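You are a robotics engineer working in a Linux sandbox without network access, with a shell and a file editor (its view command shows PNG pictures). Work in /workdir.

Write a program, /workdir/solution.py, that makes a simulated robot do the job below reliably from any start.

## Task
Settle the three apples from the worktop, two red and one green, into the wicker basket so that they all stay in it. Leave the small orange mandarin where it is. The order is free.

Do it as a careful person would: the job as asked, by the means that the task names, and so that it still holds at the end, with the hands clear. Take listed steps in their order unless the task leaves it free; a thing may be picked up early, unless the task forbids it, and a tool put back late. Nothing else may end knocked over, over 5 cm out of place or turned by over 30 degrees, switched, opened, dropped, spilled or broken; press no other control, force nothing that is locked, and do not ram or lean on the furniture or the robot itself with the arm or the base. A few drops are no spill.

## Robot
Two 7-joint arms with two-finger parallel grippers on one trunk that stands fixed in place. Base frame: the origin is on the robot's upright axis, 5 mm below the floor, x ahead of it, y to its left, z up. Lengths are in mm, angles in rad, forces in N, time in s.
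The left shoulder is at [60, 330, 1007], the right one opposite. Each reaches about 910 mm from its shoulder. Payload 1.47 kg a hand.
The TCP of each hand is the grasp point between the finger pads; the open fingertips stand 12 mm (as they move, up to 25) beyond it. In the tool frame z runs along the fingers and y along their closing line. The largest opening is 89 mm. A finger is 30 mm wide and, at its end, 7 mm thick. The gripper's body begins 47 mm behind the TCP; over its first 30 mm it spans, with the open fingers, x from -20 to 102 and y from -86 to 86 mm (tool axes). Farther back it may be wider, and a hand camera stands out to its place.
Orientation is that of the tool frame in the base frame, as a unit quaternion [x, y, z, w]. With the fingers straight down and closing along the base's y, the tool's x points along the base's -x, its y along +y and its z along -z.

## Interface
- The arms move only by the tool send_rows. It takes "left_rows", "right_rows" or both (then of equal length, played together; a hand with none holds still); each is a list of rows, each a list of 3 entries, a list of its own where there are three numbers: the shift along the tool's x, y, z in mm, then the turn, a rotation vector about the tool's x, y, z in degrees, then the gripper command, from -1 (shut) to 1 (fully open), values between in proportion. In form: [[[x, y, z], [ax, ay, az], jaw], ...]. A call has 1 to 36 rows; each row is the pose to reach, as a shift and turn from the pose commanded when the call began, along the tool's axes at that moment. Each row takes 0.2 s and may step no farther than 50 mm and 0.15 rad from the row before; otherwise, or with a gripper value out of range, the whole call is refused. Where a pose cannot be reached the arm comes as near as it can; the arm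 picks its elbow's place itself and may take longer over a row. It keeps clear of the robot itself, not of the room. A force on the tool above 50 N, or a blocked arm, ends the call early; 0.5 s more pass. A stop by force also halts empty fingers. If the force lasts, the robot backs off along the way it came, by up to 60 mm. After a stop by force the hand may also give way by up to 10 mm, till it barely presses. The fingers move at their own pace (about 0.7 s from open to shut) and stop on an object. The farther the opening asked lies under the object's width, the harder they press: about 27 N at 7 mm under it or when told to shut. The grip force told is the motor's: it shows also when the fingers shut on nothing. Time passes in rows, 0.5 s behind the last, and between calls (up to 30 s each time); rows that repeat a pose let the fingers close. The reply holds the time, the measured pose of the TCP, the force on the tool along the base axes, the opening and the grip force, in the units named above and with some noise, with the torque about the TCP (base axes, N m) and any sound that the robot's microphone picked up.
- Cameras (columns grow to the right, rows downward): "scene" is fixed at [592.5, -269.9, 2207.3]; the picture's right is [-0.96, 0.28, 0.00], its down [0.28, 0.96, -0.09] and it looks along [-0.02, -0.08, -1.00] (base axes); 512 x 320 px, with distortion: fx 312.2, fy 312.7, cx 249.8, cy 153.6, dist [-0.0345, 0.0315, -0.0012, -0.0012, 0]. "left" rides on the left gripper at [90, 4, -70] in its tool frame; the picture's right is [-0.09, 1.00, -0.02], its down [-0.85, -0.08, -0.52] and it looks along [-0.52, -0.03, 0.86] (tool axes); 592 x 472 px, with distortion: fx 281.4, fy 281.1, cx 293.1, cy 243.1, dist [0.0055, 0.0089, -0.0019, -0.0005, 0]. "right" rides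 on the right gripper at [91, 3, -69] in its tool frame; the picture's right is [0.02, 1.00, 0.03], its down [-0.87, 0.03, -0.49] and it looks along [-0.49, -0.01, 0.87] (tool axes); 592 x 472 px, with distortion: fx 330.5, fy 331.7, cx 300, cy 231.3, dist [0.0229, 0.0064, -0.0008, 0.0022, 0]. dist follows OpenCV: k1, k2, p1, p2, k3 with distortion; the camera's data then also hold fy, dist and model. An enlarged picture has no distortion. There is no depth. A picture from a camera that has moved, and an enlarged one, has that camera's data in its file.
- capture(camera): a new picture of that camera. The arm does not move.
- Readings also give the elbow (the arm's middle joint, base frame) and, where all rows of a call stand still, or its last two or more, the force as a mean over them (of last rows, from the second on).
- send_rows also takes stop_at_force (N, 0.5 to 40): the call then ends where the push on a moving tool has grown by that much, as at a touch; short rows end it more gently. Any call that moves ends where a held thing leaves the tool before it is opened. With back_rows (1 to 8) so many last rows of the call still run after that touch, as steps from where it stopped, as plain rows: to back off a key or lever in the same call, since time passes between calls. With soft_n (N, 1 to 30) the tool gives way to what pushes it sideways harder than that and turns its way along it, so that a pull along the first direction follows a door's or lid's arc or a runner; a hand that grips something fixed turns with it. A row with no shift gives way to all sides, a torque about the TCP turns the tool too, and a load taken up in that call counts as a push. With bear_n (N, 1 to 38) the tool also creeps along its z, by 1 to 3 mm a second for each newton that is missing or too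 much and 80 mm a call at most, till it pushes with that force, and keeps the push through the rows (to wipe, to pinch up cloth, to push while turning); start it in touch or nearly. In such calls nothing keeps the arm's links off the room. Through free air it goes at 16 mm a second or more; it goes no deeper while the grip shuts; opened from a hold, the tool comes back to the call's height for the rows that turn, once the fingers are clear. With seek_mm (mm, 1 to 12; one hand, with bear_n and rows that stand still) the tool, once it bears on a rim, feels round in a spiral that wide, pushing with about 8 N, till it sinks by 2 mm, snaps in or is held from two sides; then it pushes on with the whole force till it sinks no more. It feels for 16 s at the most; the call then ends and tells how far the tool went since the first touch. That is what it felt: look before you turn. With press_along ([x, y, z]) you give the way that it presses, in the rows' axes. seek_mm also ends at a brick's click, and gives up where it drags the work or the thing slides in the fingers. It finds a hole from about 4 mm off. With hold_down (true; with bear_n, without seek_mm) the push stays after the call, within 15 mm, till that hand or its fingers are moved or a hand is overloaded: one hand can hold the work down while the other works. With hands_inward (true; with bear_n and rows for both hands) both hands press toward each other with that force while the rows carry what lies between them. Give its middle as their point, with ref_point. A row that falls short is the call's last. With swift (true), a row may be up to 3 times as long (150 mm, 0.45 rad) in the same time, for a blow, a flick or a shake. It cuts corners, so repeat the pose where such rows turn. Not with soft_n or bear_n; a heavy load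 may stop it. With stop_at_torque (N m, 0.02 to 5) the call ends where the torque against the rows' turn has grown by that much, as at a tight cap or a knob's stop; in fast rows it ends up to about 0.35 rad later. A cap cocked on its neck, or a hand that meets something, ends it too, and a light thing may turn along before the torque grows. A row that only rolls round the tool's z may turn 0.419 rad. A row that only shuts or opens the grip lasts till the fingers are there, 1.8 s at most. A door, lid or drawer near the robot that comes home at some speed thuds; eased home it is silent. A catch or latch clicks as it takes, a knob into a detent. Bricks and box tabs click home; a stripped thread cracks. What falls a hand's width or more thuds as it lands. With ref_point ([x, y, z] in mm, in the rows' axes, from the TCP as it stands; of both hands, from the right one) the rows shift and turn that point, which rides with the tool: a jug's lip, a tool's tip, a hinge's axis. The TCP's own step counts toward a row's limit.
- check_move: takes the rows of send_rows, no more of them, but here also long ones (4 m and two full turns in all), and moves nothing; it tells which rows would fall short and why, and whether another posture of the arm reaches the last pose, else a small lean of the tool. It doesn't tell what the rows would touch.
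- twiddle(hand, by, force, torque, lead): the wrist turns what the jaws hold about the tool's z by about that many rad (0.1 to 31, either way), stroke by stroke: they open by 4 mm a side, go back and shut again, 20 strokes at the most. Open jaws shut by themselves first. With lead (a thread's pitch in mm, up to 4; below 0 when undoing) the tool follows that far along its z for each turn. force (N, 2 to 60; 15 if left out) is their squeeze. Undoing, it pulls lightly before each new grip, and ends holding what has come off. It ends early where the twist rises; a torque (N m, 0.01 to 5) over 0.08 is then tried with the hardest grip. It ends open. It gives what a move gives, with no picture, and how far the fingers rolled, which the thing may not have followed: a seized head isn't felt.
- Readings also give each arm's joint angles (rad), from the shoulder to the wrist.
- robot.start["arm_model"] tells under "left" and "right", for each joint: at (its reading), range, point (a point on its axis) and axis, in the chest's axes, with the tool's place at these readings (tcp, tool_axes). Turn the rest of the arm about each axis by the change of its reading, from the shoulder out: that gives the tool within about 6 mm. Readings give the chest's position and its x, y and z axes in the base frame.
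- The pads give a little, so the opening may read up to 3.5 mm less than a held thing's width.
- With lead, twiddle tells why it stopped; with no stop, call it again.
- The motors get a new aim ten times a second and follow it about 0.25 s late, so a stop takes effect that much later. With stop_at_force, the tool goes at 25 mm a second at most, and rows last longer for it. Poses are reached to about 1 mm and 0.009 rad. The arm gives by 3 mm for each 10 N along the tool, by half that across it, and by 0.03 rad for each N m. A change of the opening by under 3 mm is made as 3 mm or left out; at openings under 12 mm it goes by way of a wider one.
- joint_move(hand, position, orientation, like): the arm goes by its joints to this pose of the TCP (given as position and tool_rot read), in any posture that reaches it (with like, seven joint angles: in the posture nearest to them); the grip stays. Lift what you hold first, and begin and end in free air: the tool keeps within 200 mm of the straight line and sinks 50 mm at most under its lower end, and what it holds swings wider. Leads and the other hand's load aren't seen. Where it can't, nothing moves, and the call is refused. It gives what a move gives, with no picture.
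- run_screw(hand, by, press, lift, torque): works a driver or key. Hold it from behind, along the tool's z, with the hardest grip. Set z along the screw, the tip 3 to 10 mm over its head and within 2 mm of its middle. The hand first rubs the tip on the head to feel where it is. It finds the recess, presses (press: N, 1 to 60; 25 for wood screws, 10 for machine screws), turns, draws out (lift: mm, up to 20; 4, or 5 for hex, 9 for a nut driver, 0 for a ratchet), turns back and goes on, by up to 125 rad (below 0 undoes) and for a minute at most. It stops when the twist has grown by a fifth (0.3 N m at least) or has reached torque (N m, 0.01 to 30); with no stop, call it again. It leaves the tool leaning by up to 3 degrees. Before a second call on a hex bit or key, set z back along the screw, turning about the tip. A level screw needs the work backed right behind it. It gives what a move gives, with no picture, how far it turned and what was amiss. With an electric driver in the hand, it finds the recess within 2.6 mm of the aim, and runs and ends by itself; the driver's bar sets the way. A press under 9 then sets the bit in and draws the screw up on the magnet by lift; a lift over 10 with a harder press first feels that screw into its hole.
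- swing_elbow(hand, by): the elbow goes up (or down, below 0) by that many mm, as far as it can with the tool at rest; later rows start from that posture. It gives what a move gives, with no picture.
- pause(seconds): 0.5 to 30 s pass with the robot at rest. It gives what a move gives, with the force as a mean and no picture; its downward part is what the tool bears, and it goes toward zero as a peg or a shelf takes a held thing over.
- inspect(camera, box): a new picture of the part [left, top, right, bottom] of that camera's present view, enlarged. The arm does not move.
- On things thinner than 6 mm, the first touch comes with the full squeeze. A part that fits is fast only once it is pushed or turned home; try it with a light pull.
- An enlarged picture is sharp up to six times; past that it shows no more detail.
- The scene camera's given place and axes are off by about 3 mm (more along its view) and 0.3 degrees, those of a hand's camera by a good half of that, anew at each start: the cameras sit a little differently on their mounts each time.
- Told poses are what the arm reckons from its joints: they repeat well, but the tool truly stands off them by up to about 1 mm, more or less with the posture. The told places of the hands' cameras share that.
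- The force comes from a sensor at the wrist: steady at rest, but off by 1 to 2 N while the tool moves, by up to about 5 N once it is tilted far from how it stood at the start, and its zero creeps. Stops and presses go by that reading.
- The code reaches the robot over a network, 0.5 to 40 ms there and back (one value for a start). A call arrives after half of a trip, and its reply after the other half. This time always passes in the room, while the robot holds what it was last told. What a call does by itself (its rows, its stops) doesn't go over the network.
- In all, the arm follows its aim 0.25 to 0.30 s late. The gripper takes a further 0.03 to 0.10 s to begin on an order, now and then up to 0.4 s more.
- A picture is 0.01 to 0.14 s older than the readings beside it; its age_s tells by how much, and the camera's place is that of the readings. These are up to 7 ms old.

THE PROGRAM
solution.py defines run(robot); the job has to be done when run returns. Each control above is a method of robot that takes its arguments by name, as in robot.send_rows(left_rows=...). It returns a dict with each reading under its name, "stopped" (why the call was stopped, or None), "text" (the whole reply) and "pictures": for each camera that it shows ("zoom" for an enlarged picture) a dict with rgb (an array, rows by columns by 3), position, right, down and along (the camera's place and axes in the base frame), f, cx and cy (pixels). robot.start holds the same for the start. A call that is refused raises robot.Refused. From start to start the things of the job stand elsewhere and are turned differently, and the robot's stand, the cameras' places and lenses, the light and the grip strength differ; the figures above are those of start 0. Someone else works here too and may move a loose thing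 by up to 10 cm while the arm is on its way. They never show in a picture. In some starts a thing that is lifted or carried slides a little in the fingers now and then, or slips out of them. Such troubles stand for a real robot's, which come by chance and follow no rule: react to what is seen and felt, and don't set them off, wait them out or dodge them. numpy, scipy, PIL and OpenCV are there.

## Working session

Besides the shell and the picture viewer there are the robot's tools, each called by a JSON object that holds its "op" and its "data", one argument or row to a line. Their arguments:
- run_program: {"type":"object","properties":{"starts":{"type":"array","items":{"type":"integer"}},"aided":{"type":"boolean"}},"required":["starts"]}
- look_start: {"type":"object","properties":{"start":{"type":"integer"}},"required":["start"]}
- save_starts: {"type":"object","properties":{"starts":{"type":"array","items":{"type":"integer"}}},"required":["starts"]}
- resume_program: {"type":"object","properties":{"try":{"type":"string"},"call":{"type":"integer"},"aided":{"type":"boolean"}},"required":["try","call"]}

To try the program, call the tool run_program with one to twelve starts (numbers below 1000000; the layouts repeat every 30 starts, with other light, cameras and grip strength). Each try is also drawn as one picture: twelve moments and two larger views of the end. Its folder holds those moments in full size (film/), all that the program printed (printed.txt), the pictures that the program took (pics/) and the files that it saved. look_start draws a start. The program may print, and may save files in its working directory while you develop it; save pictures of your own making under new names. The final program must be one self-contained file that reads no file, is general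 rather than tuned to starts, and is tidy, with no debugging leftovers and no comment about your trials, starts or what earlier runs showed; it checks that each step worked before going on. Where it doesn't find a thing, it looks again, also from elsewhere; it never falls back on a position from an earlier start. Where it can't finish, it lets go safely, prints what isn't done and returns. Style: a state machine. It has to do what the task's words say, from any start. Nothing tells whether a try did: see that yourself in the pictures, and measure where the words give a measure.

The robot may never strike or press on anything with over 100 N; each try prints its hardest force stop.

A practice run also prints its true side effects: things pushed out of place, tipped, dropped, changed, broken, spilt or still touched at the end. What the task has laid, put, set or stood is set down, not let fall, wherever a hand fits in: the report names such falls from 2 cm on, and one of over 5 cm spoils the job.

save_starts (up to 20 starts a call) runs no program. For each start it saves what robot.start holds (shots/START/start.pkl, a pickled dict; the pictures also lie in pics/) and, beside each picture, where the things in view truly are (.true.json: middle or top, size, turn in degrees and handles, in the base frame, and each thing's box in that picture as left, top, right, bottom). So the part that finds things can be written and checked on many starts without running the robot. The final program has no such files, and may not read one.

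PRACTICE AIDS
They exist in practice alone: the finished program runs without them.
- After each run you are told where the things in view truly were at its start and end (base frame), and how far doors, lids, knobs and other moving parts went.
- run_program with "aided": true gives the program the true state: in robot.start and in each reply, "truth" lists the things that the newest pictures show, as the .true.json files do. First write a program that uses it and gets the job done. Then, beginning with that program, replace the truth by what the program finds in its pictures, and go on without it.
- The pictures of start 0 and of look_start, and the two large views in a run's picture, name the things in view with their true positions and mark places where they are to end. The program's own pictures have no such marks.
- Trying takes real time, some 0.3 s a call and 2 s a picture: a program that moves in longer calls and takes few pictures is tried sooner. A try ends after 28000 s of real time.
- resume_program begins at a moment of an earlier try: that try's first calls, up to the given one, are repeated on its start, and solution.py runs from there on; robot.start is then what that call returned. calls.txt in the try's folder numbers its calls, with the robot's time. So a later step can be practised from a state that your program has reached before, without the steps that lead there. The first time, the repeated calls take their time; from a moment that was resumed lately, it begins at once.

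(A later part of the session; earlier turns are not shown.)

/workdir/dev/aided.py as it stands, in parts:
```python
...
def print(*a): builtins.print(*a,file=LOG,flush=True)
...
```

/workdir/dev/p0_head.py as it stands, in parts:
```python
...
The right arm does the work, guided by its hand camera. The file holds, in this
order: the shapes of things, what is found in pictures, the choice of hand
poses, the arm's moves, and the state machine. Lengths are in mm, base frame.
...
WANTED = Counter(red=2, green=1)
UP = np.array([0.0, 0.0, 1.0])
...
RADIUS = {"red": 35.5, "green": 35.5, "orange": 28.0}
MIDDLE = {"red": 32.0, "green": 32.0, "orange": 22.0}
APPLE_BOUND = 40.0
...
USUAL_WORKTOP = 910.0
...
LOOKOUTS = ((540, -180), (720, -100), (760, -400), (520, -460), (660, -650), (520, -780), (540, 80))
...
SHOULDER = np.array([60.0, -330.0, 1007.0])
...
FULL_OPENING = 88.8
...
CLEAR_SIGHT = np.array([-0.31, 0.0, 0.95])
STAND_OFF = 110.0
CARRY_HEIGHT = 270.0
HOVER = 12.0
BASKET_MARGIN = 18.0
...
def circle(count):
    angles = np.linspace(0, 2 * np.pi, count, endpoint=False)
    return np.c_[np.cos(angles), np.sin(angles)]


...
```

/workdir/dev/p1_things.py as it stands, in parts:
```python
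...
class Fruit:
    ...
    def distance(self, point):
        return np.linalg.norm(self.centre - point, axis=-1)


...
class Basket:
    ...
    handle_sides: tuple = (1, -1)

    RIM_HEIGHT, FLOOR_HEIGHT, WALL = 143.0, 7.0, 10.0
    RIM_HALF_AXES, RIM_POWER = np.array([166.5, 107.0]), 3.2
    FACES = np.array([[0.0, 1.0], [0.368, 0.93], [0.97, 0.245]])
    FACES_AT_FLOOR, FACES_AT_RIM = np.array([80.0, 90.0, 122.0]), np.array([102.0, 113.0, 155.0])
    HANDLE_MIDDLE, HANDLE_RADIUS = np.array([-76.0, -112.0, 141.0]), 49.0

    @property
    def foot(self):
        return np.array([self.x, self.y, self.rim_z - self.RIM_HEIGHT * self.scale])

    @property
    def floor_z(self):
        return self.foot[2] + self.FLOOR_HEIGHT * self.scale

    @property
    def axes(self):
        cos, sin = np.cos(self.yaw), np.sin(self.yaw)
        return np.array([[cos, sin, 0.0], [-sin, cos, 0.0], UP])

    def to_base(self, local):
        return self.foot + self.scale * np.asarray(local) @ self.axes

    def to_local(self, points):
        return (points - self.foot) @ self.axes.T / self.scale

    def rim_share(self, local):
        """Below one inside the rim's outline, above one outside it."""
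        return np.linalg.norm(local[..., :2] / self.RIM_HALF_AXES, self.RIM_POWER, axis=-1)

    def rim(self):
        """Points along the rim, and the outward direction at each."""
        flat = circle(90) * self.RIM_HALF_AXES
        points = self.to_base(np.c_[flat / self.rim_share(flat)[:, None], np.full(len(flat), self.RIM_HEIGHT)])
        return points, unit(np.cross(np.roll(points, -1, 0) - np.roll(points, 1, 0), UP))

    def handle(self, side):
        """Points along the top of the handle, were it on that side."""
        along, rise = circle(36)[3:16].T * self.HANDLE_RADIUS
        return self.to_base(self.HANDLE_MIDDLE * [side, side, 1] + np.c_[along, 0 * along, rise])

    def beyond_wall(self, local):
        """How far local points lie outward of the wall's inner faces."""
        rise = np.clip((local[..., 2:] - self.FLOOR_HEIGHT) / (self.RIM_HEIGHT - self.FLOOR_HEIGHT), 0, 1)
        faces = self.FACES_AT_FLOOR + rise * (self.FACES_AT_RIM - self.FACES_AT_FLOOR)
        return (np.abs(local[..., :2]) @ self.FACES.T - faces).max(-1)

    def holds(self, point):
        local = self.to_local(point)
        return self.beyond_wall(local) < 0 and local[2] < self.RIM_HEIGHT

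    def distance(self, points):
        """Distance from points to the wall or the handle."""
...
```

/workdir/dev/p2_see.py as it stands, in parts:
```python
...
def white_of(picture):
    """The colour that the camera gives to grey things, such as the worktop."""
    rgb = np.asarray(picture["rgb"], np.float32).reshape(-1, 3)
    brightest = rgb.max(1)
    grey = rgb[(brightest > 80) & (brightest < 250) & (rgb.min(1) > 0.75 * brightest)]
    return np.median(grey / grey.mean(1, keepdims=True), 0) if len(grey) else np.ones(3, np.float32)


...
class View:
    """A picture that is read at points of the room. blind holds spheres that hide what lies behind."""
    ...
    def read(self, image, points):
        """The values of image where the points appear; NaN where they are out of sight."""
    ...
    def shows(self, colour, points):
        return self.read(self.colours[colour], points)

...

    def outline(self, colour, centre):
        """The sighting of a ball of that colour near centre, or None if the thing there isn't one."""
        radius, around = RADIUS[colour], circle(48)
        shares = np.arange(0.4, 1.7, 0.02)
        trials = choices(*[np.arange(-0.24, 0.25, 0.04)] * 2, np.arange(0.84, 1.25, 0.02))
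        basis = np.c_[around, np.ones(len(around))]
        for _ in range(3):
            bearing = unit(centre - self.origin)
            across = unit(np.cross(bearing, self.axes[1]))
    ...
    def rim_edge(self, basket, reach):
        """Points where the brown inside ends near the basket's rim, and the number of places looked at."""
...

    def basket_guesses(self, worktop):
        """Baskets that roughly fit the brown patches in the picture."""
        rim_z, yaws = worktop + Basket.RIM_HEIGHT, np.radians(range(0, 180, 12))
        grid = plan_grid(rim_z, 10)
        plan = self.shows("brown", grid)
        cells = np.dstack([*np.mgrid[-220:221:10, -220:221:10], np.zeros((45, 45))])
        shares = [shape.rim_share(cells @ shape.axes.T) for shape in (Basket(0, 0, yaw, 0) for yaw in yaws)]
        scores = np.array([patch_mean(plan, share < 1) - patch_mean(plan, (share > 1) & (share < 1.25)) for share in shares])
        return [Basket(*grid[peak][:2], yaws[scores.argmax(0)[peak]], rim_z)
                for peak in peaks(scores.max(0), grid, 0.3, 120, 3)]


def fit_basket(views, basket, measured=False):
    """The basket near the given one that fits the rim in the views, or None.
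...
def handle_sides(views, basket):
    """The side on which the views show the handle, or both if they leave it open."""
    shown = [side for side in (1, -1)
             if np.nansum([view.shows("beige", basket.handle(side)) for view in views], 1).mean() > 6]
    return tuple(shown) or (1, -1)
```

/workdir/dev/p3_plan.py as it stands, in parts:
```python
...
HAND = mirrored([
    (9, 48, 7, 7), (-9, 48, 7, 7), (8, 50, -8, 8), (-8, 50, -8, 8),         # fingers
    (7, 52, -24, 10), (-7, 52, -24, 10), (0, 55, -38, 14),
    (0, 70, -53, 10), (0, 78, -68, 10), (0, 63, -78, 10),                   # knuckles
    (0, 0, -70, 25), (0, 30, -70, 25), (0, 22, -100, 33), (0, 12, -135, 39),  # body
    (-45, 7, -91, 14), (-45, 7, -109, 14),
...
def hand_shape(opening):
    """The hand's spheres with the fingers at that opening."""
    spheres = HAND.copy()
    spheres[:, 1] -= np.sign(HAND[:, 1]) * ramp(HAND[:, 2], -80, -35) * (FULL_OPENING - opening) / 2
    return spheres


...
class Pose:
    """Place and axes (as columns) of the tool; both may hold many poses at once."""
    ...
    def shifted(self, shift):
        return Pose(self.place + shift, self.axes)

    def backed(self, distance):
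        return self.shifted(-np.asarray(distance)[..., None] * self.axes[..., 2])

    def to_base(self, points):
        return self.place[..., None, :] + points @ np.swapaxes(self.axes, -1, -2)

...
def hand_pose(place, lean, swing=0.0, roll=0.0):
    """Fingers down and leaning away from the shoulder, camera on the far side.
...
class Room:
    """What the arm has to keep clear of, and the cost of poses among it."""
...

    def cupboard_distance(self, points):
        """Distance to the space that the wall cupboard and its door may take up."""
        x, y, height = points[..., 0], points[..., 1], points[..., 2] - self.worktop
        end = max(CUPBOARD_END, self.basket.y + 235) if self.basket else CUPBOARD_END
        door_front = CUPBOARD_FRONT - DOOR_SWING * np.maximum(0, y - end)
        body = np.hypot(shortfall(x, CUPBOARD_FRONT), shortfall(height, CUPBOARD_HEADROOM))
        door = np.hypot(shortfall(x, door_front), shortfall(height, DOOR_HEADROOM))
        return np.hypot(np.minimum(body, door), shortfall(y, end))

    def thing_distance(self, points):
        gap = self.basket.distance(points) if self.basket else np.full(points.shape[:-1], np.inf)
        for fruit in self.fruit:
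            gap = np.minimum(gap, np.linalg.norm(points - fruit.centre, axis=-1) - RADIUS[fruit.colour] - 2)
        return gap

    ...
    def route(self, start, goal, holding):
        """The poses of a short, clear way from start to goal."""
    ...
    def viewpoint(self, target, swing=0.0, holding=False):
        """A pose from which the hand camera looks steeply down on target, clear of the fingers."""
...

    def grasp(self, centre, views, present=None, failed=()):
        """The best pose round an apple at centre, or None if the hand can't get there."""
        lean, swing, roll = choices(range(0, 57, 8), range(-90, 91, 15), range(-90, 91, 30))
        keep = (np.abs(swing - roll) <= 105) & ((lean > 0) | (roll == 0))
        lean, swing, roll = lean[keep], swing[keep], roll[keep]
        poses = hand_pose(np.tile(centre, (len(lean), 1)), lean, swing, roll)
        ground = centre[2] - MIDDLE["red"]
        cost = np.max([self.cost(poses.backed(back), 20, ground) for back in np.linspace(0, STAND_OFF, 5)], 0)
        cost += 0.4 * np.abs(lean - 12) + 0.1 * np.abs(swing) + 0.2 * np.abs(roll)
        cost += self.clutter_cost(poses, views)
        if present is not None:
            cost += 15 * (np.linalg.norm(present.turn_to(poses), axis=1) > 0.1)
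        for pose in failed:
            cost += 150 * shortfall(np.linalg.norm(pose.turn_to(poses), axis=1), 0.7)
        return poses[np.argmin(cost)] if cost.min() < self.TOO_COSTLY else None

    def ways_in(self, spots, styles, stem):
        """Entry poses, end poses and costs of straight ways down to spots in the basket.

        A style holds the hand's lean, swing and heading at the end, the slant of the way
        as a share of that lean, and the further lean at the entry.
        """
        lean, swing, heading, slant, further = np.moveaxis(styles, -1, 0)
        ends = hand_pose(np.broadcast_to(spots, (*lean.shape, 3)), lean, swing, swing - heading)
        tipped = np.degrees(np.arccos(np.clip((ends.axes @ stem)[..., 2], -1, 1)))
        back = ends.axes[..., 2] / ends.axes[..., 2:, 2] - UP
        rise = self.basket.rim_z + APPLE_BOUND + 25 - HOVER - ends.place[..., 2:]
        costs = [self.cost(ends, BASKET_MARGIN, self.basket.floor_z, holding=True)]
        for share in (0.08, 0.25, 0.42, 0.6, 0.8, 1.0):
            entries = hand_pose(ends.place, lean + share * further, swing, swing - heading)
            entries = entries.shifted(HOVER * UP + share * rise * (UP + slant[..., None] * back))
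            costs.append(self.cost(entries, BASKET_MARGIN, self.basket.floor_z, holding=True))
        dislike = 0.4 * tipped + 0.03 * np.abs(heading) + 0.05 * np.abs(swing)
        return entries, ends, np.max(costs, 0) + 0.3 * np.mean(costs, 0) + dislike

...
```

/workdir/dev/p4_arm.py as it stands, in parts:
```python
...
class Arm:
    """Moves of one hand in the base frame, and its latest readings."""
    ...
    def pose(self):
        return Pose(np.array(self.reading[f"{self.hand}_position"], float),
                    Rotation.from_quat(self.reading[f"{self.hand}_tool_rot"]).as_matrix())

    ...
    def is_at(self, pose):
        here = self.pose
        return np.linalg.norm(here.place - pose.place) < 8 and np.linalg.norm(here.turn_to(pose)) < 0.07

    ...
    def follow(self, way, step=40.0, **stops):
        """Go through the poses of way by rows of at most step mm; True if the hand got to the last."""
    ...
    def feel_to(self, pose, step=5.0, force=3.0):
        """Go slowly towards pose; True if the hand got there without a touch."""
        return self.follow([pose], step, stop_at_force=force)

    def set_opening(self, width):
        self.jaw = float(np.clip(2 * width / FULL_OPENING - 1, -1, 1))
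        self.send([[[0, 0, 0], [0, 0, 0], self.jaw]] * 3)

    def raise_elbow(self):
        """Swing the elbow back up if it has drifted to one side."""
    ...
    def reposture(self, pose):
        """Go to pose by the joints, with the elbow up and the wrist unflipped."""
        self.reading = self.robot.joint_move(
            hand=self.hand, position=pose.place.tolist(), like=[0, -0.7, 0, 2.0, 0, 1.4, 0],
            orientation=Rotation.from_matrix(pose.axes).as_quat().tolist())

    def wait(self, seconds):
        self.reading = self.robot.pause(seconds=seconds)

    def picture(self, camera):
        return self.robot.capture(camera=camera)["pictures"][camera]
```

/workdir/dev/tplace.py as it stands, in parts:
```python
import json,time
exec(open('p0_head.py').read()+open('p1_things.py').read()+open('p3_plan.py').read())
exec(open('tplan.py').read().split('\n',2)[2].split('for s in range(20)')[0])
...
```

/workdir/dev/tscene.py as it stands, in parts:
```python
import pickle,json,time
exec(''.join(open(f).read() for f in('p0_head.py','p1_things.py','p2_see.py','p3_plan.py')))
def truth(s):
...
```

```bash
cd /workdir/dev && python3 - <<'E'
def sub(f,a,b):
    s=open(f).read(); assert s.count(a)==1,(f,a,s.count(a)); open(f,'w').write(s.replace(a,b))
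sub('p3_plan.py','RADIUS[fruit.colour] - 2)','RADIUS[fruit.colour] - 4)')
sub('p3_plan.py','np.linalg.norm(points - fruit.centre, axis=-1) - RADIUS','fruit.distance(points) - RADIUS')
sub('p3_plan.py','(0.08, 0.25, 0.42, 0.6, 0.8, 1.0)','(0.05, 0.16, 0.3, 0.45, 0.6, 0.8, 1.0)')
sub('p3_plan.py','''    def grasp(self, centre, views, present=None, failed=()):
        """The best pose round an apple at centre, or None if the hand can't get there."""''','''    def grasp(self, apple, views, present=None, failed=()):
        """The best pose round the apple, or None if the hand can't get there."""''')
sub('p3_plan.py','''        poses = hand_pose(np.tile(centre, (len(lean), 1)), lean, swing, roll)
        ground = centre[2] - MIDDLE["red"]
        cost = np.max([self.cost(poses.backed(back), 20, ground) for back in np.linspace(0, STAND_OFF, 5)], 0)
''','''        poses = hand_pose(np.tile(apple.centre, (len(lean), 1)), lean, swing, roll)
        ground = apple.centre[2] - MIDDLE[apple.colour]
        rest = replace(self, fruit=[fruit for fruit in self.fruit if fruit is not apple])
        cost = np.max([rest.cost(poses.backed(back), 20, ground) for back in np.linspace(0, STAND_OFF, 5)], 0)
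''')
sub('p3_plan.py','''    def cupboard_distance(self''','''    @property
    def missing(self):
        """The apples, by colour, that aren't known to lie in the basket."""
        return WANTED - Counter(fruit.colour for fruit in self.fruit if self.basket.holds(fruit.centre))

    @property
    def loose_apples(self):
        return [fruit for fruit in self.fruit if fruit.colour in self.missing and not self.basket.holds(fruit.centre)]

    def note_fruit(self, view):
        """Bring the fruit up to date; what the view can't show is remembered."""
        seen = view.fruit(self.worktop)
        for old in self.fruit:
            hidden = self.basket.distance(np.linspace(view.origin, old.centre, 60)).min() < 8
            if all(new.distance(old.centre) > 45 for new in seen) and (hidden or not view.lacks(old)):
                seen.append(old)
        self.fruit = seen

    def note_basket(self, view):
        """Bring the place of the basket and its contents up to date; False if the view doesn't show it."""
        old = self.basket
        for guess in view.basket_guesses(self.worktop) + [old]:
            yaw = old.yaw + np.arctan(np.tan(guess.yaw - old.yaw))
            new, _ = fit_basket([view], replace(old, x=guess.x, y=guess.y, yaw=yaw), measured=True)
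            if new:
                for fruit in self.fruit:
                    if old.holds(fruit.centre):
                        fruit.centre = new.to_base(old.to_local(fruit.centre))
                self.basket = new
                return True
        return False

    def cupboard_distance(self''')
sub('p2_see.py','''    def outline(self''','''    def lacks(self, fruit):
        """True if the fruit's place is in sight and shows something else."""
        points = fruit.centre + 0.6 * RADIUS[fruit.colour] * circle(24) @ self.axes[:2]
        return (self.shows(fruit.colour, points) < 0.4).mean() > 0.3

    def outline(self''')
sub('p2_see.py','''    def basket_guesses(self''','''    def contradicts(self, basket):
        """True if what is in sight of the rim isn't where the basket has it."""
        edge, looked_at = self.rim_edge(basket, 8)
        return len(edge) < 0.6 * looked_at - 2

    def basket_guesses(self''')
sub('p4_arm.py','''    def picture(self, camera):
        return self.robot.capture(camera=camera)["pictures"][camera]
''','''
class Eye:
    """The camera on an arm's hand."""

    def __init__(self, arm):
        self.arm, self.white, self.offset = arm, None, np.zeros(2)

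    def look(self):
        arm = self.arm
        picture = arm.robot.capture(camera=arm.hand)["pictures"][arm.hand]
        if self.white is None:
            self.white = white_of(picture)
        spheres = hand_shape(arm.opening)[HAND[:, 2] > -70]
        if arm.holding:
            spheres = np.vstack([spheres, [0, 0, 0, APPLE_BOUND]])
        return View(picture, self.white, self.offset, np.c_[arm.pose.to_base(spheres[:, :3]), spheres[:, 3] + 4])
''')
sub('p4_arm.py','''    @property
    def wrist_flipped(self):
        return abs(self.reading[f"{self.hand}_joint angles"][4]) > 1.7
''','''    @property
    def twisted(self):
        """True if the upper arm or the forearm has rolled far from the plain elbow-up posture."""
        joints = self.reading[f"{self.hand}_joint angles"]
        return abs(joints[2]) > 1.2 or abs(joints[4]) > 1.7
''')
sub('p0_head.py','STAND_OFF = 110.0\n','READY, LEFT_PARKED = (370.0, -330.0, 1230.0), (260.0, 330.0)\nSTAND_OFF = 110.0\n')
E
cat > p5_job.py <<'E'
# ---------------------------------------------------------------- state machine

class State(Enum):
    """Each state is carried out by the method of Job with its name, which returns the next state."""
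    GET_READY = auto()
    FIND_BASKET = auto()
    MEASURE_BASKET = auto()
    FIND_APPLE = auto()
    APPROACH = auto()
    GRIP = auto()
    CARRY = auto()
    SET_DOWN = auto()
    LET_GO = auto()
    CHECK_BASKET = auto()
    RECOVER = auto()
    GIVE_UP = auto()
    WITHDRAW = auto()
    END = auto()


class Interrupted(Exception):
    """A move through free air was stopped, or the apple left the hand on the way."""


class Job:
    MOST_VISITS = 20

    def __init__(self, robot):
        self.robot = robot
        self.arm = Arm(robot, "right")
        self.eye = Eye(self.arm)
        self.room = Room(USUAL_WORKTOP)
        self.measured = False
        self.views = []
        self.apple = self.grasp = self.entry = None
        self.failed_grasps, self.failed_spots = [], []

    def run(self):
        state, visits = State.GET_READY, Counter()
        while state is not State.END:
            visits[state] += 1
            if visits[state] > self.MOST_VISITS:
                state = State.GIVE_UP
            try:
                state = getattr(self, state.name.lower())()
            except (Interrupted, self.robot.Refused) as trouble:
                print(f"{state.name}: {trouble}")
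                state = State.END if state in (State.GIVE_UP, State.WITHDRAW) else State.RECOVER
        missing = ", ".join(f"{count} {colour}" for colour, count in self.room.missing.items())
        print(f"Not done. Apples not seen in the basket: {missing}." if missing
              else "All three apples are seen lying in the basket.")

    def travel(self, goal):
        """Go to goal by a clear way; False if the arm falls short of it."""
        arm, holding = self.arm, self.arm.holding
        if not arm.is_at(goal):
            arm.follow(self.room.route(arm.pose, goal, holding), 30 if holding else 40)
            if arm.reading["stopped"] or holding != arm.holding:
                raise Interrupted(arm.reading["stopped"] or "the apple has left the hand")
            arm.raise_elbow()
        return arm.is_at(goal)

    def untwist(self):
        if self.arm.twisted:
            self.travel(hand_pose(READY, 25))
            self.arm.reposture(hand_pose(READY, 25))

    def look_at(self, place, height, swing=0.0):
        target = np.array([place[0], place[1], self.room.worktop + height])
        self.travel(self.room.viewpoint(target, swing, self.arm.holding))
        return self.eye.look()

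    def survey(self, view):
        self.views = self.views[-3:] + [view]
        self.room.note_fruit(view)

    def keep_track(self, view):
        """Find the chosen apple anew; False if it is gone from near its place."""
        self.survey(view)
        near = [apple for apple in self.room.loose_apples if apple.distance(self.apple.centre) < 30]
        if near:
            self.apple = near[0]
        return bool(near)

    def basket_places(self):
        """Where to look for the basket: where it was, where the scene camera hints at, then all over."""
        if self.room.basket:
            yield self.room.basket.foot
        picture = self.robot.capture(camera="scene")["pictures"]["scene"]
        for guess in View(picture, white_of(picture)).basket_guesses(self.room.worktop)[:1]:
            yield guess.foot
        yield from LOOKOUTS

    def look_into_basket(self, swing=0.0):
        """Look from right above at the basket and what it holds; False if it isn't found."""
        room = self.room
        for place in self.basket_places():
            for _ in range(3):
                view = self.look_at(place, BASKET_MIDDLE, swing)
                if not room.note_basket(view):
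                    break
                if np.linalg.norm(room.basket.foot[:2] - place[:2]) < 25:
                    room.note_fruit(view)
                    return True
                place = room.basket.foot
        print("The basket is nowhere to be seen.")
        return False

    def lower_to(self, end):
        """Lower the held apple till it touches; how far above end that was, or None without a touch."""
        arm = self.arm
        if arm.feel_to(end.shifted(HOVER * UP)):
            arm.feel_to(end.shifted(-2 * HOVER * UP), step=2)
        return arm.pose.place[2] - end.place[2] if arm.reading["stopped"] else None

    def get_ready(self):
        left = Arm(self.robot, "left")
        if not left.follow([Pose(np.array([*LEFT_PARKED, left.pose.place[2]]), left.pose.axes)]):
            print("The left arm didn't get all the way aside.")
        self.arm.reposture(hand_pose(READY, 25))
        return State.FIND_BASKET

    def find_basket(self):
        for place in self.basket_places():
            view = self.look_at(place, BASKET_MIDDLE)
            for guess in view.basket_guesses(self.room.worktop):
                basket, _ = fit_basket([view], guess)
                if basket:
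                    self.room.basket = basket
                    return State.MEASURE_BASKET
        print("The basket is nowhere to be seen.")
        return State.GIVE_UP

    def measure_basket(self):
        """Three views tell the basket's size, the worktop's height and how the camera sits."""
        rough = self.room.basket
        views = [self.look_at(rough.to_base([along, 0, 0]), BASKET_MIDDLE, swing)
                 for along, swing in ((0, -30), (-60, 30), (60, 30))]
        basket, offset = fit_basket(views, rough)
        if not basket:
            return State.FIND_BASKET
        basket.handle_sides = handle_sides(views, basket)
        self.room, self.eye.offset, self.measured = Room(basket.foot[2], basket), offset, True
        return State.FIND_APPLE

    def find_apple(self):
        """Choose the nearest loose apple, searching the worktop if need be, and look it over."""
        room = self.room
        self.untwist()
        places = list(LOOKOUTS) if self.apple is None else [self.apple.centre, *LOOKOUTS]
        while places and len(room.loose_apples) < sum(room.missing.values()):
            self.survey(self.look_at(places.pop(0), MIDDLE["red"]))
        if not room.loose_apples:
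            print("No further apple is to be seen on the worktop.")
            return State.GIVE_UP
        self.apple, self.grasp = min(room.loose_apples, key=lambda apple: apple.distance(SHOULDER)), None
        return State.APPROACH if self.keep_track(self.look_at(self.apple.centre, MIDDLE["red"])) else State.FIND_APPLE

    def approach(self):
        """Stand off the apple and look again, till it lies where the hand aims."""
        self.grasp = self.room.grasp(self.apple, self.views, self.grasp, self.failed_grasps)
        if self.grasp is None:
            print("An apple lies where the hand can't get round it.")
            return State.GIVE_UP
        if not self.travel(self.grasp.backed(STAND_OFF)):
            self.failed_grasps.append(self.grasp)
            return State.FIND_APPLE
        if not self.keep_track(self.eye.look()):
            return State.FIND_APPLE
        return State.GRIP if self.apple.distance(self.grasp.place) < 12 else State.APPROACH

    def grip(self):
        arm = self.arm
        self.grasp = grasp = Pose(self.apple.centre, self.grasp.axes)
        if not arm.follow([grasp.backed(STAND_OFF / 2), grasp], 5, stop_at_force=TOUCH):
            self.failed_grasps.append(grasp)
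        elif not self.eye.look().lacks(self.apple):
            arm.set_opening(0)
        if not arm.holding:
            arm.set_opening(FULL_OPENING)
            arm.follow([grasp.backed(STAND_OFF)], 25)
            return State.FIND_APPLE
        self.room.fruit.remove(self.apple)
        self.failed_grasps, self.failed_spots = [], []
        lifted = arm.follow([grasp.shifted(20 * UP), grasp.backed(STAND_OFF)], 25)
        return State.CARRY if lifted and arm.holding else State.RECOVER

    def carry(self):
        self.untwist()
        return State.SET_DOWN if self.look_into_basket() else State.GIVE_UP

    def set_down(self):
        """Lower the apple onto a free spot; a touch well above that spot calls for another."""
        room, arm = self.room, self.arm
        plan = room.set_down(UP @ self.grasp.axes, sum(room.missing.values()) - 1, self.failed_spots)
        if plan is None:
            print("The hand can't reach a free place in the basket.")
            return State.GIVE_UP
        self.entry, end = plan
        if self.travel(self.entry) and not self.eye.look().contradicts(room.basket):
            early = self.lower_to(end)
            if not arm.holding or (early is not None and early < 18 + 5 * min(len(self.failed_spots), 4)):
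                return State.LET_GO
            arm.follow([self.entry], 15)
        self.failed_spots.append(end.place)
        return State.CARRY if arm.holding else State.RECOVER

    def let_go(self):
        arm = self.arm
        if arm.holding:
            arm.set_opening(arm.opening + 10)
        if not arm.follow([arm.pose.shifted(HOVER * UP), self.entry], 15):
            return State.RECOVER
        arm.set_opening(FULL_OPENING)
        self.apple = None
        return State.CHECK_BASKET

    def check_basket(self):
        """Count the apples in the basket, from further sides if one is unaccounted for."""
        room = self.room
        for swing in (0, 30, -30):
            if not self.look_into_basket(swing):
                return State.GIVE_UP
            if len(room.loose_apples) >= sum(room.missing.values()):
                break
        return State.FIND_APPLE if room.missing else State.WITHDRAW

    def recover(self):
        """Let things come to rest, then go on from what the hand holds."""
        self.arm.wait(1.5)
        if self.arm.holding:
            return State.CARRY
        self.arm.set_opening(FULL_OPENING)
        return State.CHECK_BASKET if self.measured else State.FIND_BASKET

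    def give_up(self):
        """Put a held apple back where it lay."""
        arm = self.arm
        if arm.holding:
            self.travel(self.grasp.backed(STAND_OFF))
            self.lower_to(self.grasp)
            arm.set_opening(FULL_OPENING)
            arm.follow([self.grasp.backed(STAND_OFF)], 25)
        return State.WITHDRAW

    def withdraw(self):
        self.travel(hand_pose(READY, 25))
        return State.END


def run(robot):
    Job(robot).run()
E
cat > spy.py <<'E'


# ---- development wrapper
import pickle,builtins,time,traceback
_run=run
def run(robot):
    LOG=open('log.txt','w'); data=[]; T0=time.process_time()
    def P(*a): builtins.print(*a,file=LOG,flush=True)
    def tr(r): return ' '.join(f"{t['name'][:1]}{[int(x) for x in t['centre']]}" for t in r.get('truth',[]) if t['name'] in('apple','wicker basket'))
    class Spy:
        Refused=robot.Refused; start=robot.start
        def __getattr__(s,name):
            def call(**k):
                r=getattr(robot,name)(**k)
                if name=='capture':
                    a=job.arm
                    data.append(dict(tag=cur[0],pic=r['pictures'][k['camera']],truth=r.get('truth'),place=a.pose.place,axes=a.pose.axes,opening=a.opening,holding=a.holding,offset=job.eye.offset,basket=job.room.basket and vars(job.room.basket).copy()))
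                    P('    pic',len(data)-1,k['camera'],tr(r))
                else:
                    P(f"    {r['t']:.1f}",name,k.get('stop_at_force',''),np.round(r['right_position']).astype(int).tolist(),'w',r['right_width'],'F',r['right_contact_force'],'J',np.round(r['right_joint angles'],1).tolist(),('STOP '+r['stopped'][:100]) if r['stopped'] else '')
                return r
            return call
    job=Job(Spy()); cur=['']
    def wrap(n):
        f=getattr(job,n)
        def g(*a):
            if not a: cur[0]=n; P(n.upper())
            out=f(*a); b=job.room.basket
            if a: P('  EARLY',out,'spot',b.to_local(a[0].place).round())
            elif b: P('  ->',out.name,'B',np.round([b.x,b.y,np.degrees(b.yaw),b.foot[2]],1).tolist(),round(b.scale,3),b.handle_sides,[(f.colour[0],f.centre.round().astype(int).tolist()) for f in job.room.fruit],job.eye.offset.round(1) if n=='measure_basket' else '')
            if not a: seq.append(n)
            return out
        setattr(job,n,g)
    seq=[]
    for s in State:
        if s is not State.END: wrap(s.name.lower())
    wrap('lower_to')
    try: job.run()
    except Exception: P(traceback.format_exc()); raise
    finally:
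        pickle.dump(data,open('data.pkl','wb'))
        builtins.print(len(seq),'states',job.arm.reading['t'],'cpu',round(time.process_time()-T0))
E
cat > mk.sh <<'E'
cd /workdir/dev; cat p0_head.py p1_things.py p2_see.py p3_plan.py p4_arm.py p5_job.py $1 > ../solution.py; python3 -m py_compile ../solution.py; wc -l ../solution.py
E
sed -i 's/^HOVER = 12.0/HOVER = 12.0\nTOUCH = 3.0\nBASKET_MIDDLE = 100.0/' p0_head.py; sh mk.sh spy.py; python3 -m pyflakes ../solution.py 2>&1 | head
```

```text
1078 ../solution.py
python3.13: No module named pyflakes
```

{"op": "run_program", "data": {
  "starts": [1,8],
  "aided": true
}}

```text
start 1: the program ran to its end; ended at 149 s after 71 calls; force stops 0; side effects: none; picture: runs/015_start1/film.png
truly, at the start (base frame, mm): apple middle [628.0, -28.0, 960.0], turned 77.0 degrees; wicker basket middle [605.0, -682.0, 1017.0], turned -109.0 degrees; apple middle [648.0, -237.0, 960.0], turned -128.0 degrees; apple middle [475.0, -213.0, 952.0], turned -18.0 degrees; kitchen scale tare button middle [548.0, 319.0, 966.0], slid to -0.0 (shut 0.0, open 2.0); spread tub middle [626.0, 374.0, 996.0], turned -95.0 degrees; kitchen scale middle [612.0, 375.0, 942.0], turned -95.0 degrees; crumpled foil middle [666.0, 199.0, 1051.0], turned -91.0 degrees; raisins pack middle [585.0, 133.0, 946.0], turned 82.0 degrees; foil trays box middle [666.0, 199.0, 972.0], turned -91.0 degrees
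truly, at the end (base frame, mm): apple middle [627.0, -601.0, 962.0], turned -35.0 degrees; wicker basket middle [605.0, -682.0, 1017.0], turned -109.0 degrees; apple middle [640.0, -695.0, 959.0], turned -158.0 degrees; apple middle [571.0, -756.0, 958.0], turned -16.0 degrees; wipes packet middle [420.0, -530.0, 945.0], turned 88.0 degrees; kitchen scale tare button middle [548.0, 319.0, 966.0], slid to -0.0 (shut 0.0, open 2.0); mandarin middle [443.0, -23.0, 942.0], turned -119.0 degrees; spread tub middle [626.0, 374.0, 996.0], turned -95.0 degrees
truly, parts that move: kitchen scale tare button slides from 0 (shut) to 2 (open) mm: -0 at the start, -0 to -0 on the way, -0 at the end; filter basket slides from 0 (shut) to 125 (open) mm: 0 at the start, 0 to 0 on the way, 0 at the end
All three apples are seen lying in the basket.
25 states 149.2 cpu 7

start 8: the program ran to its end; ended at 164 s after 77 calls; force stops 0; side effects: none; picture: runs/015_start8/film.png
truly, at the start (base frame, mm): apple middle [752.0, -15.0, 951.0], turned 42.0 degrees; wicker basket middle [662.0, -696.0, 1006.0], turned -84.0 degrees; apple middle [613.0, -273.0, 951.0], turned 52.0 degrees; apple middle [454.0, -330.0, 943.0], turned -3.0 degrees; whisk switch middle [684.0, 437.0, 1161.0], turned to 0.0 degrees (shut 0.0, open 22.0); spread tub middle [571.0, 311.0, 986.0], turned -92.0 degrees; coffee button middle [712.0, 309.0, 1192.0], slid to -0.0 (shut 0.0, open 3.0); kitchen scale tare button middle [495.0, 252.0, 956.0], slid to -0.0 (shut 0.0, open 2.0); stick whisk middle [710.0, 436.0, 1052.0], turned -92.0 degrees; kitchen scale middle [556.0, 312.0, 933.0], turned -92.0 degrees; mandarin middle [442.0, -122.0, 932.0], turned -100.0 degrees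; cola bottle middle [598.0, 656.0, 1074.0], turned -92.0 degrees; pod drawer middle [744.0, 320.0, 1111.0], slid to 0.0 (shut 0.0, open 85.0)
truly, at the end (base frame, mm): apple middle [654.0, -655.0, 951.0], turned -118.0 degrees; wicker basket middle [662.0, -696.0, 1006.0], turned -84.0 degrees; apple middle [668.0, -782.0, 950.0], turned 140.0 degrees; apple middle [711.0, -698.0, 948.0], turned -87.0 degrees; mandarin middle [442.0, -122.0, 932.0], turned -100.0 degrees; wipes packet middle [412.0, -599.0, 934.0], turned -89.0 degrees; kitchen scale tare button middle [495.0, 252.0, 956.0], slid to -0.0 (shut 0.0, open 2.0); spread tub middle [571.0, 311.0, 986.0], turned -92.0 degrees
truly, parts that move: whisk switch turns from 0 (shut) to 22 (open) degrees: 0 at the start, 0 to 0 on the way, 0 at the end; coffee button slides from 0 (shut) to 3 (open) mm: -0 at the start, -0 to -0 on the way, -0 at the end; kitchen scale tare button slides from 0 (shut) to 2 (open) mm: -0 at the start, -0 to -0 on the way, -0 at the end; pod drawer slides from 0 (shut) to 85 (open) mm: 0 at the start, 0 to 0 on the way, 0 at the end; filter basket slides from 0 (shut) to 125 (open) mm: 0 at the start, 0 to 0 on the way, 0 at the end; coffee maker switch turns from 0 (shut) to 22 (open) degrees: 0 at the start, 0 to 0 on the way, 0 at the end
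All three apples are seen lying in the basket.
25 states 164.3 cpu 8
```

```bash
cd /workdir && wc -l dev/p[0-5]*.py && cut -c1-210 runs/015_start8/log.txt
```

```text
   76 dev/p0_head.py
  111 dev/p1_things.py
  206 dev/p2_see.py
  287 dev/p3_plan.py
  104 dev/p4_arm.py
  252 dev/p5_job.py
 1036 total
GET_READY
    1.8 send_rows  [274, -280, 1294] w 88.8 F [-0.2, 0.4, -0.2] J [1.2, -0.6, -0.4, 1.5, -0.3, 2.2, -2.4] 
    5.2 joint_move  [370, -330, 1230] w 88.8 F [-0.4, 0.2, -0.1] J [0.0, -0.8, -0.0, 2.1, -0.0, 1.4, 0.0] 
FIND_BASKET
    pic 0 scene a[752, -15, 951] w[662, -696, 1006] a[613, -273, 951] a[454, -330, 943]
    8.3 send_rows  [534, -605, 1260] w 88.8 F [-0.8, -0.2, 0.0] J [-0.2, -0.2, -0.3, 1.7, -0.1, 0.9, 0.1] 
    pic 1 right a[752, -15, 951] w[662, -696, 1006] a[613, -273, 951] a[454, -330, 943]
  -> MEASURE_BASKET B [671.6, -695.1, 95.8, 903.5] 0.985 (1, -1) [] 
MEASURE_BASKET
    10.6 send_rows  [590, -547, 1260] w 88.8 F [-0.4, -0.3, 0.2] J [-0.2, 0.0, -0.0, 1.4, -0.5, 1.2, 0.9] 
    pic 2 right a[752, -15, 951] w[662, -696, 1006] a[613, -273, 951] a[454, -330, 943]
    13.6 send_rows  [508, -740, 1260] w 88.8 F [-0.2, 0.1, -0.3] J [-0.5, 0.2, -0.5, 1.3, 0.6, 1.3, -0.9] 
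    pic 3 right a[752, -15, 951] w[662, -696, 1006] a[613, -273, 951] a[454, -330, 943]
    15.4 send_rows  [497, -646, 1260] w 88.8 F [-0.3, -0.3, -0.3] J [-0.4, -0.1, -0.4, 1.5, 0.5, 1.2, -0.9] 
    pic 4 right a[752, -15, 951] w[662, -696, 1006] a[613, -273, 951] a[454, -330, 943]
  -> FIND_APPLE B [667.7, -694.2, 95.9, 913.0] 0.964 (-1,) [] [1.2 0.6]
FIND_APPLE
    18.9 send_rows  [384, -229, 1265] w 88.8 F [-0.5, -0.3, -0.2] J [-0.3, -0.8, 0.2, 2.1, 0.4, 1.3, -0.3] 
    pic 5 right a[752, -15, 951] w[662, -696, 1006] a[613, -273, 951] a[454, -330, 943]
    21.1 send_rows  [501, -178, 1263] w 88.8 F [-0.5, -0.1, 0.0] J [-0.3, -0.6, 0.4, 2.0, 0.5, 0.9, -0.3] 
    pic 6 right a[752, -15, 951] w[662, -696, 1006] a[613, -273, 951] a[454, -330, 943]
    23.8 send_rows  [353, -328, 1113] w 88.8 F [-0.2, 0.0, 0.0] J [-0.4, -1.1, 0.2, 2.6, 0.3, 1.2, -0.3] 
    pic 7 right a[752, -15, 951] w[662, -696, 1006] a[613, -273, 951] a[454, -330, 943]
  -> APPROACH B [667.7, -694.2, 95.9, 913.0] 0.964 (-1,) [('r', [452, -329, 949]), ('o', [441, -126, 939]), ('r', [750, -14, 952]), ('g', [613, -272, 950])] 
APPROACH
    26.9 send_rows  [441, -318, 1058] w 88.8 F [-0.3, -0.3, 0.0] J [-0.8, -0.6, 0.7, 2.2, 0.3, 1.3, 0.6] 
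    pic 8 right a[752, -15, 951] w[662, -696, 1006] a[613, -273, 951] a[454, -330, 943]
  -> GRIP B [667.7, -694.2, 95.9, 913.0] 0.964 (-1,) [('r', [453, -329, 949]), ('o', [441, -126, 939]), ('r', [750, -14, 952]), ('g', [613, -272, 950])] 
GRIP
    32.5 send_rows 3.0 [453, -329, 949] w 88.8 F [-0.1, 0.3, 0.3] J [-0.8, -0.5, 0.8, 2.4, 0.3, 1.0, 0.6] 
    pic 9 right a[752, -15, 951] w[662, -696, 1006] a[613, -273, 951] a[454, -330, 943]
    33.9 send_rows  [453, -329, 950] w 73.9 F [-0.3, -0.2, 2.7] J [-0.8, -0.5, 0.8, 2.4, 0.3, 1.0, 0.6] 
    36.5 send_rows  [443, -319, 1058] w 73.9 F [0.0, 0.0, -1.7] J [-0.8, -0.6, 0.7, 2.2, 0.3, 1.3, 0.6] 
  -> CARRY B [667.7, -694.2, 95.9, 913.0] 0.964 (-1,) [('o', [441, -126, 939]), ('r', [750, -14, 952]), ('g', [613, -272, 950])] 
CARRY
    40.2 send_rows  [565, -633, 1184] w 73.9 F [-0.6, -0.1, -1.9] J [-1.0, -0.1, 0.4, 1.7, 0.0, 0.8, -0.0] 
    pic 10 right a[752, -15, 951] w[662, -696, 1006] a[613, -273, 951] a[569, -635, 1178]
  -> SET_DOWN B [668.0, -694.9, 96.4, 913.0] 0.964 (-1,) [('o', [441, -126, 939]), ('r', [750, -14, 952]), ('g', [613, -272, 950])] 
SET_DOWN
    46.8 send_rows  [659, -661, 1115] w 72.9 F [-0.2, -0.1, -1.6] J [-0.7, 0.5, 0.4, 1.2, -0.3, 1.1, 1.9] 
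    pic 11 right a[752, -15, 951] w[662, -696, 1006] a[613, -273, 951] a[661, -664, 1108]
    54.0 send_rows 3.0 [700, -691, 964] w 72.0 F [-0.3, -0.1, -1.8] J [-0.6, 0.8, 0.3, 0.9, -0.3, 1.2, 1.9] 
    55.2 send_rows 3.0 [700, -691, 963] w 72.5 F [0.2, -0.3, 0.1] J [-0.6, 0.8, 0.3, 0.9, -0.3, 1.2, 1.9] STOP stopped in row 3 (right hand): the force on the tool changed by as much as was asked; the commanded
  EARLY 11.349419121647998 spot [  0. -33.  40.]
  -> LET_GO B [668.0, -694.9, 96.4, 913.0] 0.964 (-1,) [('o', [441, -126, 939]), ('r', [750, -14, 952]), ('g', [613, -272, 950])] 
LET_GO
    56.5 send_rows  [700, -691, 963] w 82.7 F [0.4, -0.4, 0.2] J [-0.6, 0.8, 0.3, 0.9, -0.3, 1.2, 1.9] 
    60.3 send_rows  [657, -661, 1116] w 82.3 F [-0.4, -0.1, 0.1] J [-0.7, 0.4, 0.3, 1.2, -0.2, 1.1, 1.9] 
    61.6 send_rows  [657, -661, 1116] w 88.4 F [-0.2, 0.1, 0.2] J [-0.7, 0.4, 0.3, 1.2, -0.2, 1.1, 1.9] 
  -> CHECK_BASKET B [668.0, -694.9, 96.4, 913.0] 0.964 (-1,) [('o', [441, -126, 939]), ('r', [750, -14, 952]), ('g', [613, -272, 950])] 
CHECK_BASKET
    65.8 send_rows  [523, -608, 1263] w 88.4 F [-0.4, -0.3, 0.1] J [-0.9, -0.2, 0.3, 1.7, 0.1, 0.9, -0.1] 
    pic 12 right a[752, -15, 951] w[662, -696, 1006] a[613, -273, 951] a[711, -697, 949]
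  -> FIND_APPLE B [667.9, -694.3, 95.9, 913.0] 0.964 (-1,) [('r', [711, -696, 950]), ('o', [441, -126, 939]), ('r', [750, -14, 952]), ('g', [613, -272, 950])] 
FIND_APPLE
    69.0 send_rows  [416, -293, 1264] w 88.4 F [-0.7, -0.3, -0.5] J [-0.5, -0.9, 0.3, 2.1, 0.4, 1.2, -0.4] 
    pic 13 right a[752, -15, 951] w[662, -696, 1006] a[613, -273, 951] a[711, -697, 949]
  -> APPROACH B [667.9, -694.3, 95.9, 913.0] 0.964 (-1,) [('r', [709, -692, 948]), ('r', [748, -16, 952]), ('g', [614, -272, 950]), ('o', [443, -124, 939])] 
APPROACH
    72.1 send_rows  [584, -266, 1056] w 88.4 F [-0.4, -0.2, -0.2] J [-1.1, -0.1, 1.2, 1.9, 0.0, 1.0, 0.8] 
    pic 14 right a[752, -15, 951] w[662, -696, 1006] a[613, -273, 951] a[711, -697, 949]
  -> GRIP B [667.9, -694.3, 95.9, 913.0] 0.964 (-1,) [('g', [612, -271, 952]), ('o', [448, -126, 938]), ('r', [709, -692, 948]), ('r', [748, -16, 952])] 
GRIP
    77.4 send_rows 3.0 [612, -271, 952] w 88.4 F [-0.4, -0.1, -0.4] J [-0.9, 0.3, 1.1, 2.0, -0.5, 0.8, 1.1] 
    pic 15 right a[752, -15, 951] w[662, -696, 1006] a[613, -273, 951] a[711, -697, 949]
    79.3 send_rows  [612, -271, 953] w 72.9 F [-1.4, -0.5, 2.1] J [-0.9, 0.3, 1.1, 2.0, -0.5, 0.8, 1.1] 
    81.9 send_rows  [582, -266, 1058] w 72.9 F [-0.2, 0.2, -1.9] J [-1.1, -0.2, 1.2, 1.9, 0.1, 1.0, 0.7] 
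  -> CARRY B [667.9, -694.3, 95.9, 913.0] 0.964 (-1,) [('o', [448, -126, 938]), ('r', [709, -692, 948]), ('r', [748, -16, 952])] 
CARRY
    85.0 send_rows  [370, -330, 1230] w 72.9 F [-0.2, 0.1, -2.3] J [-0.6, -0.8, 0.3, 2.1, 0.3, 1.5, -0.3] 
    86.4 joint_move  [370, -330, 1230] w 72.9 F [-0.6, -0.2, -2.0] J [-0.0, -0.8, 0.0, 2.1, 0.0, 1.4, 0.0] 
    90.2 send_rows  [566, -633, 1183] w 72.5 F [-0.7, -0.1, -2.0] J [-0.2, -0.1, -0.3, 1.7, -0.0, 0.9, 0.0] 
    pic 16 right a[752, -15, 951] w[662, -696, 1006] a[567, -633, 1182] a[711, -697, 949]
  -> SET_DOWN B [668.0, -694.6, 96.3, 913.0] 0.964 (-1,) [('r', [711, -696, 950]), ('o', [448, -126, 938]), ('r', [748, -16, 952])] 
SET_DOWN
    94.9 send_rows  [645, -742, 1116] w 72.0 F [-0.7, 0.0, -2.1] J [-0.4, 0.6, -0.2, 0.9, 0.0, 1.2, -1.5] 
    pic 17 right a[752, -15, 951] w[662, -696, 1006] a[644, -742, 1114] a[711, -697, 949]
    102.1 send_rows 3.0 [665, -770, 964] w 72.0 F [-0.3, 0.1, -1.8] J [-0.5, 0.9, -0.2, 0.8, 0.1, 1.2, -1.5] 
    103.6 send_rows 3.0 [665, -770, 960] w 72.0 F [-0.2, 0.3, -1.1] J [-0.5, 0.9, -0.2, 0.8, 0.1, 1.2, -1.5] STOP stopped in row 5 (right hand): the force on the tool changed by as much as was asked; the comman
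  EARLY 8.749419121647975 spot [-77.  11.  40.]
  -> LET_GO B [668.0, -694.6, 96.3, 913.0] 0.964 (-1,) [('r', [711, -696, 950]), ('o', [448, -126, 938]), ('r', [748, -16, 952])] 
LET_GO
    104.9 send_rows  [665, -770, 961] w 82.3 F [0.5, -0.2, 0.1] J [-0.5, 0.9, -0.2, 0.8, 0.1, 1.2, -1.5] 
    108.7 send_rows  [644, -742, 1115] w 82.3 F [-0.8, -0.1, -0.2] J [-0.5, 0.6, -0.2, 0.9, 0.0, 1.2, -1.5] 
    110.0 send_rows  [644, -742, 1115] w 88.8 F [-0.6, -0.1, -0.2] J [-0.5, 0.6, -0.2, 0.9, 0.0, 1.2, -1.5] 
  -> CHECK_BASKET B [668.0, -694.6, 96.3, 913.0] 0.964 (-1,) [('r', [711, -696, 950]), ('o', [448, -126, 938]), ('r', [748, -16, 952])] 
CHECK_BASKET
    113.8 send_rows  [524, -607, 1264] w 88.8 F [-0.8, -0.3, 0.0] J [-0.3, -0.2, -0.2, 1.7, -0.1, 0.9, 0.1] 
    pic 18 right a[752, -15, 951] w[662, -696, 1006] a[667, -782, 950] a[711, -697, 949]
  -> FIND_APPLE B [668.0, -694.1, 95.8, 913.0] 0.964 (-1,) [('r', [711, -696, 950]), ('g', [670, -782, 951]), ('o', [448, -126, 938]), ('r', [748, -16, 952])] 
FIND_APPLE
    117.6 send_rows  [458, -148, 1264] w 88.8 F [-1.0, 0.1, -0.5] J [0.2, -0.7, 0.1, 2.3, 0.2, 0.6, -0.1] 
    pic 19 right a[752, -15, 951] w[662, -696, 1006] a[667, -782, 950] a[711, -697, 949]
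  -> APPROACH B [668.0, -694.1, 95.8, 913.0] 0.964 (-1,) [('r', [749, -14, 952]), ('o', [442, -121, 939]), ('r', [711, -696, 950]), ('g', [670, -782, 951])] 
APPROACH
    122.2 send_rows  [718, -98, 1013] w 88.8 F [-0.6, 0.2, -0.2] J [0.2, 0.5, -0.1, 1.5, 1.2, 1.0, -1.8] 
    pic 20 right a[752, -15, 951] w[662, -696, 1006] a[667, -782, 950] a[711, -697, 949]
  -> GRIP B [668.0, -694.1, 95.8, 913.0] 0.964 (-1,) [('r', [750, -13, 952]), ('o', [442, -121, 939]), ('r', [711, -696, 950]), ('g', [670, -782, 951])] 
GRIP
    127.9 send_rows 3.0 [749, -13, 952] w 88.8 F [-0.6, 0.1, -0.3] J [0.3, 0.7, -0.0, 1.3, 1.2, 0.8, -1.7] 
    pic 21 right a[752, -15, 951] w[662, -696, 1006] a[667, -782, 950] a[711, -697, 949]
    129.5 send_rows  [750, -13, 953] w 72.0 F [-0.2, 0.1, 2.2] J [0.3, 0.7, -0.0, 1.3, 1.2, 0.8, -1.7] 
    132.2 send_rows  [717, -98, 1013] w 72.0 F [-0.7, 0.5, -2.3] J [0.2, 0.5, -0.1, 1.6, 1.2, 0.9, -1.7] 
  -> CARRY B [668.0, -694.1, 95.8, 913.0] 0.964 (-1,) [('o', [442, -121, 939]), ('r', [711, -696, 950]), ('g', [670, -782, 951])] 
CARRY
    138.1 send_rows  [566, -634, 1181] w 71.6 F [-0.6, -0.3, -1.7] J [-0.2, -0.1, -0.3, 1.7, -0.0, 0.8, 0.0] 
    pic 22 right a[565, -635, 1179] w[662, -696, 1006] a[667, -782, 950] a[711, -697, 949]
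  -> SET_DOWN B [667.9, -694.1, 96.4, 913.0] 0.964 (-1,) [('r', [711, -695, 950]), ('g', [669, -781, 951]), ('o', [442, -121, 939])] 
SET_DOWN
    140.8 send_rows  [641, -644, 1115] w 71.6 F [-0.6, 0.1, -1.6] J [-0.4, 0.6, -0.3, 0.9, 0.2, 1.5, 0.1] 
    pic 23 right a[640, -644, 1114] w[662, -696, 1006] a[667, -782, 950] a[711, -697, 949]
    147.8 send_rows 3.0 [641, -644, 964] w 71.6 F [-0.2, 0.2, -1.7] J [-0.3, 0.7, -0.3, 1.0, 0.2, 1.4, 0.0] 
    149.7 send_rows 3.0 [641, -644, 958] w 71.6 F [0.1, -0.7, 0.0] J [-0.3, 0.8, -0.3, 1.0, 0.2, 1.4, 0.0] STOP stopped in row 7 (right hand): the force on the tool changed by as much as was asked; the commande
  EARLY 5.749419121647975 spot [55. 22. 40.]
  -> LET_GO B [667.9, -694.1, 96.4, 913.0] 0.964 (-1,) [('r', [711, -695, 950]), ('g', [669, -781, 951]), ('o', [442, -121, 939])] 
LET_GO
    151.2 send_rows  [641, -644, 957] w 81.7 F [-0.4, 0.0, -0.1] J [-0.3, 0.8, -0.3, 1.0, 0.2, 1.4, 0.0] 
    155.0 send_rows  [640, -644, 1115] w 81.7 F [-0.7, 0.2, -0.6] J [-0.3, 0.6, -0.3, 0.9, 0.2, 1.5, 0.1] 
    156.3 send_rows  [640, -644, 1116] w 88.8 F [-0.7, -0.1, 0.0] J [-0.3, 0.6, -0.3, 0.9, 0.2, 1.5, 0.1] 
  -> CHECK_BASKET B [667.9, -694.1, 96.4, 913.0] 0.964 (-1,) [('r', [711, -695, 950]), ('g', [669, -781, 951]), ('o', [442, -121, 939])] 
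CHECK_BASKET
    158.5 send_rows  [522, -607, 1263] w 88.8 F [-0.9, -0.3, -0.2] J [-0.2, -0.2, -0.3, 1.7, -0.1, 0.9, 0.1] 
    pic 24 right a[654, -655, 951] w[662, -696, 1006] a[668, -782, 950] a[711, -698, 948]
    160.9 send_rows  [499, -692, 1263] w 88.8 F [-0.9, -0.2, -0.5] J [-0.2, 0.0, -0.7, 1.4, 0.6, 1.3, -0.9] 
    pic 25 right a[654, -655, 951] w[662, -696, 1006] a[668, -782, 950] a[711, -698, 948]
  -> WITHDRAW B [667.8, -694.5, 95.9, 913.0] 0.964 (-1,) [('r', [654, -655, 951]), ('r', [715, -696, 949]), ('g', [668, -780, 952]), ('o', [442, -121, 939])] 
WITHDRAW
    164.3 send_rows  [369, -330, 1229] w 88.8 F [-0.4, 0.0, -0.1] J [-0.1, -0.8, 0.1, 2.1, 0.1, 1.4, -0.1] 
  -> END B [667.8, -694.5, 95.9, 913.0] 0.964 (-1,) [('r', [654, -655, 951]), ('r', [715, -696, 949]), ('g', [668, -780, 952]), ('o', [442, -121, 939])] 
```

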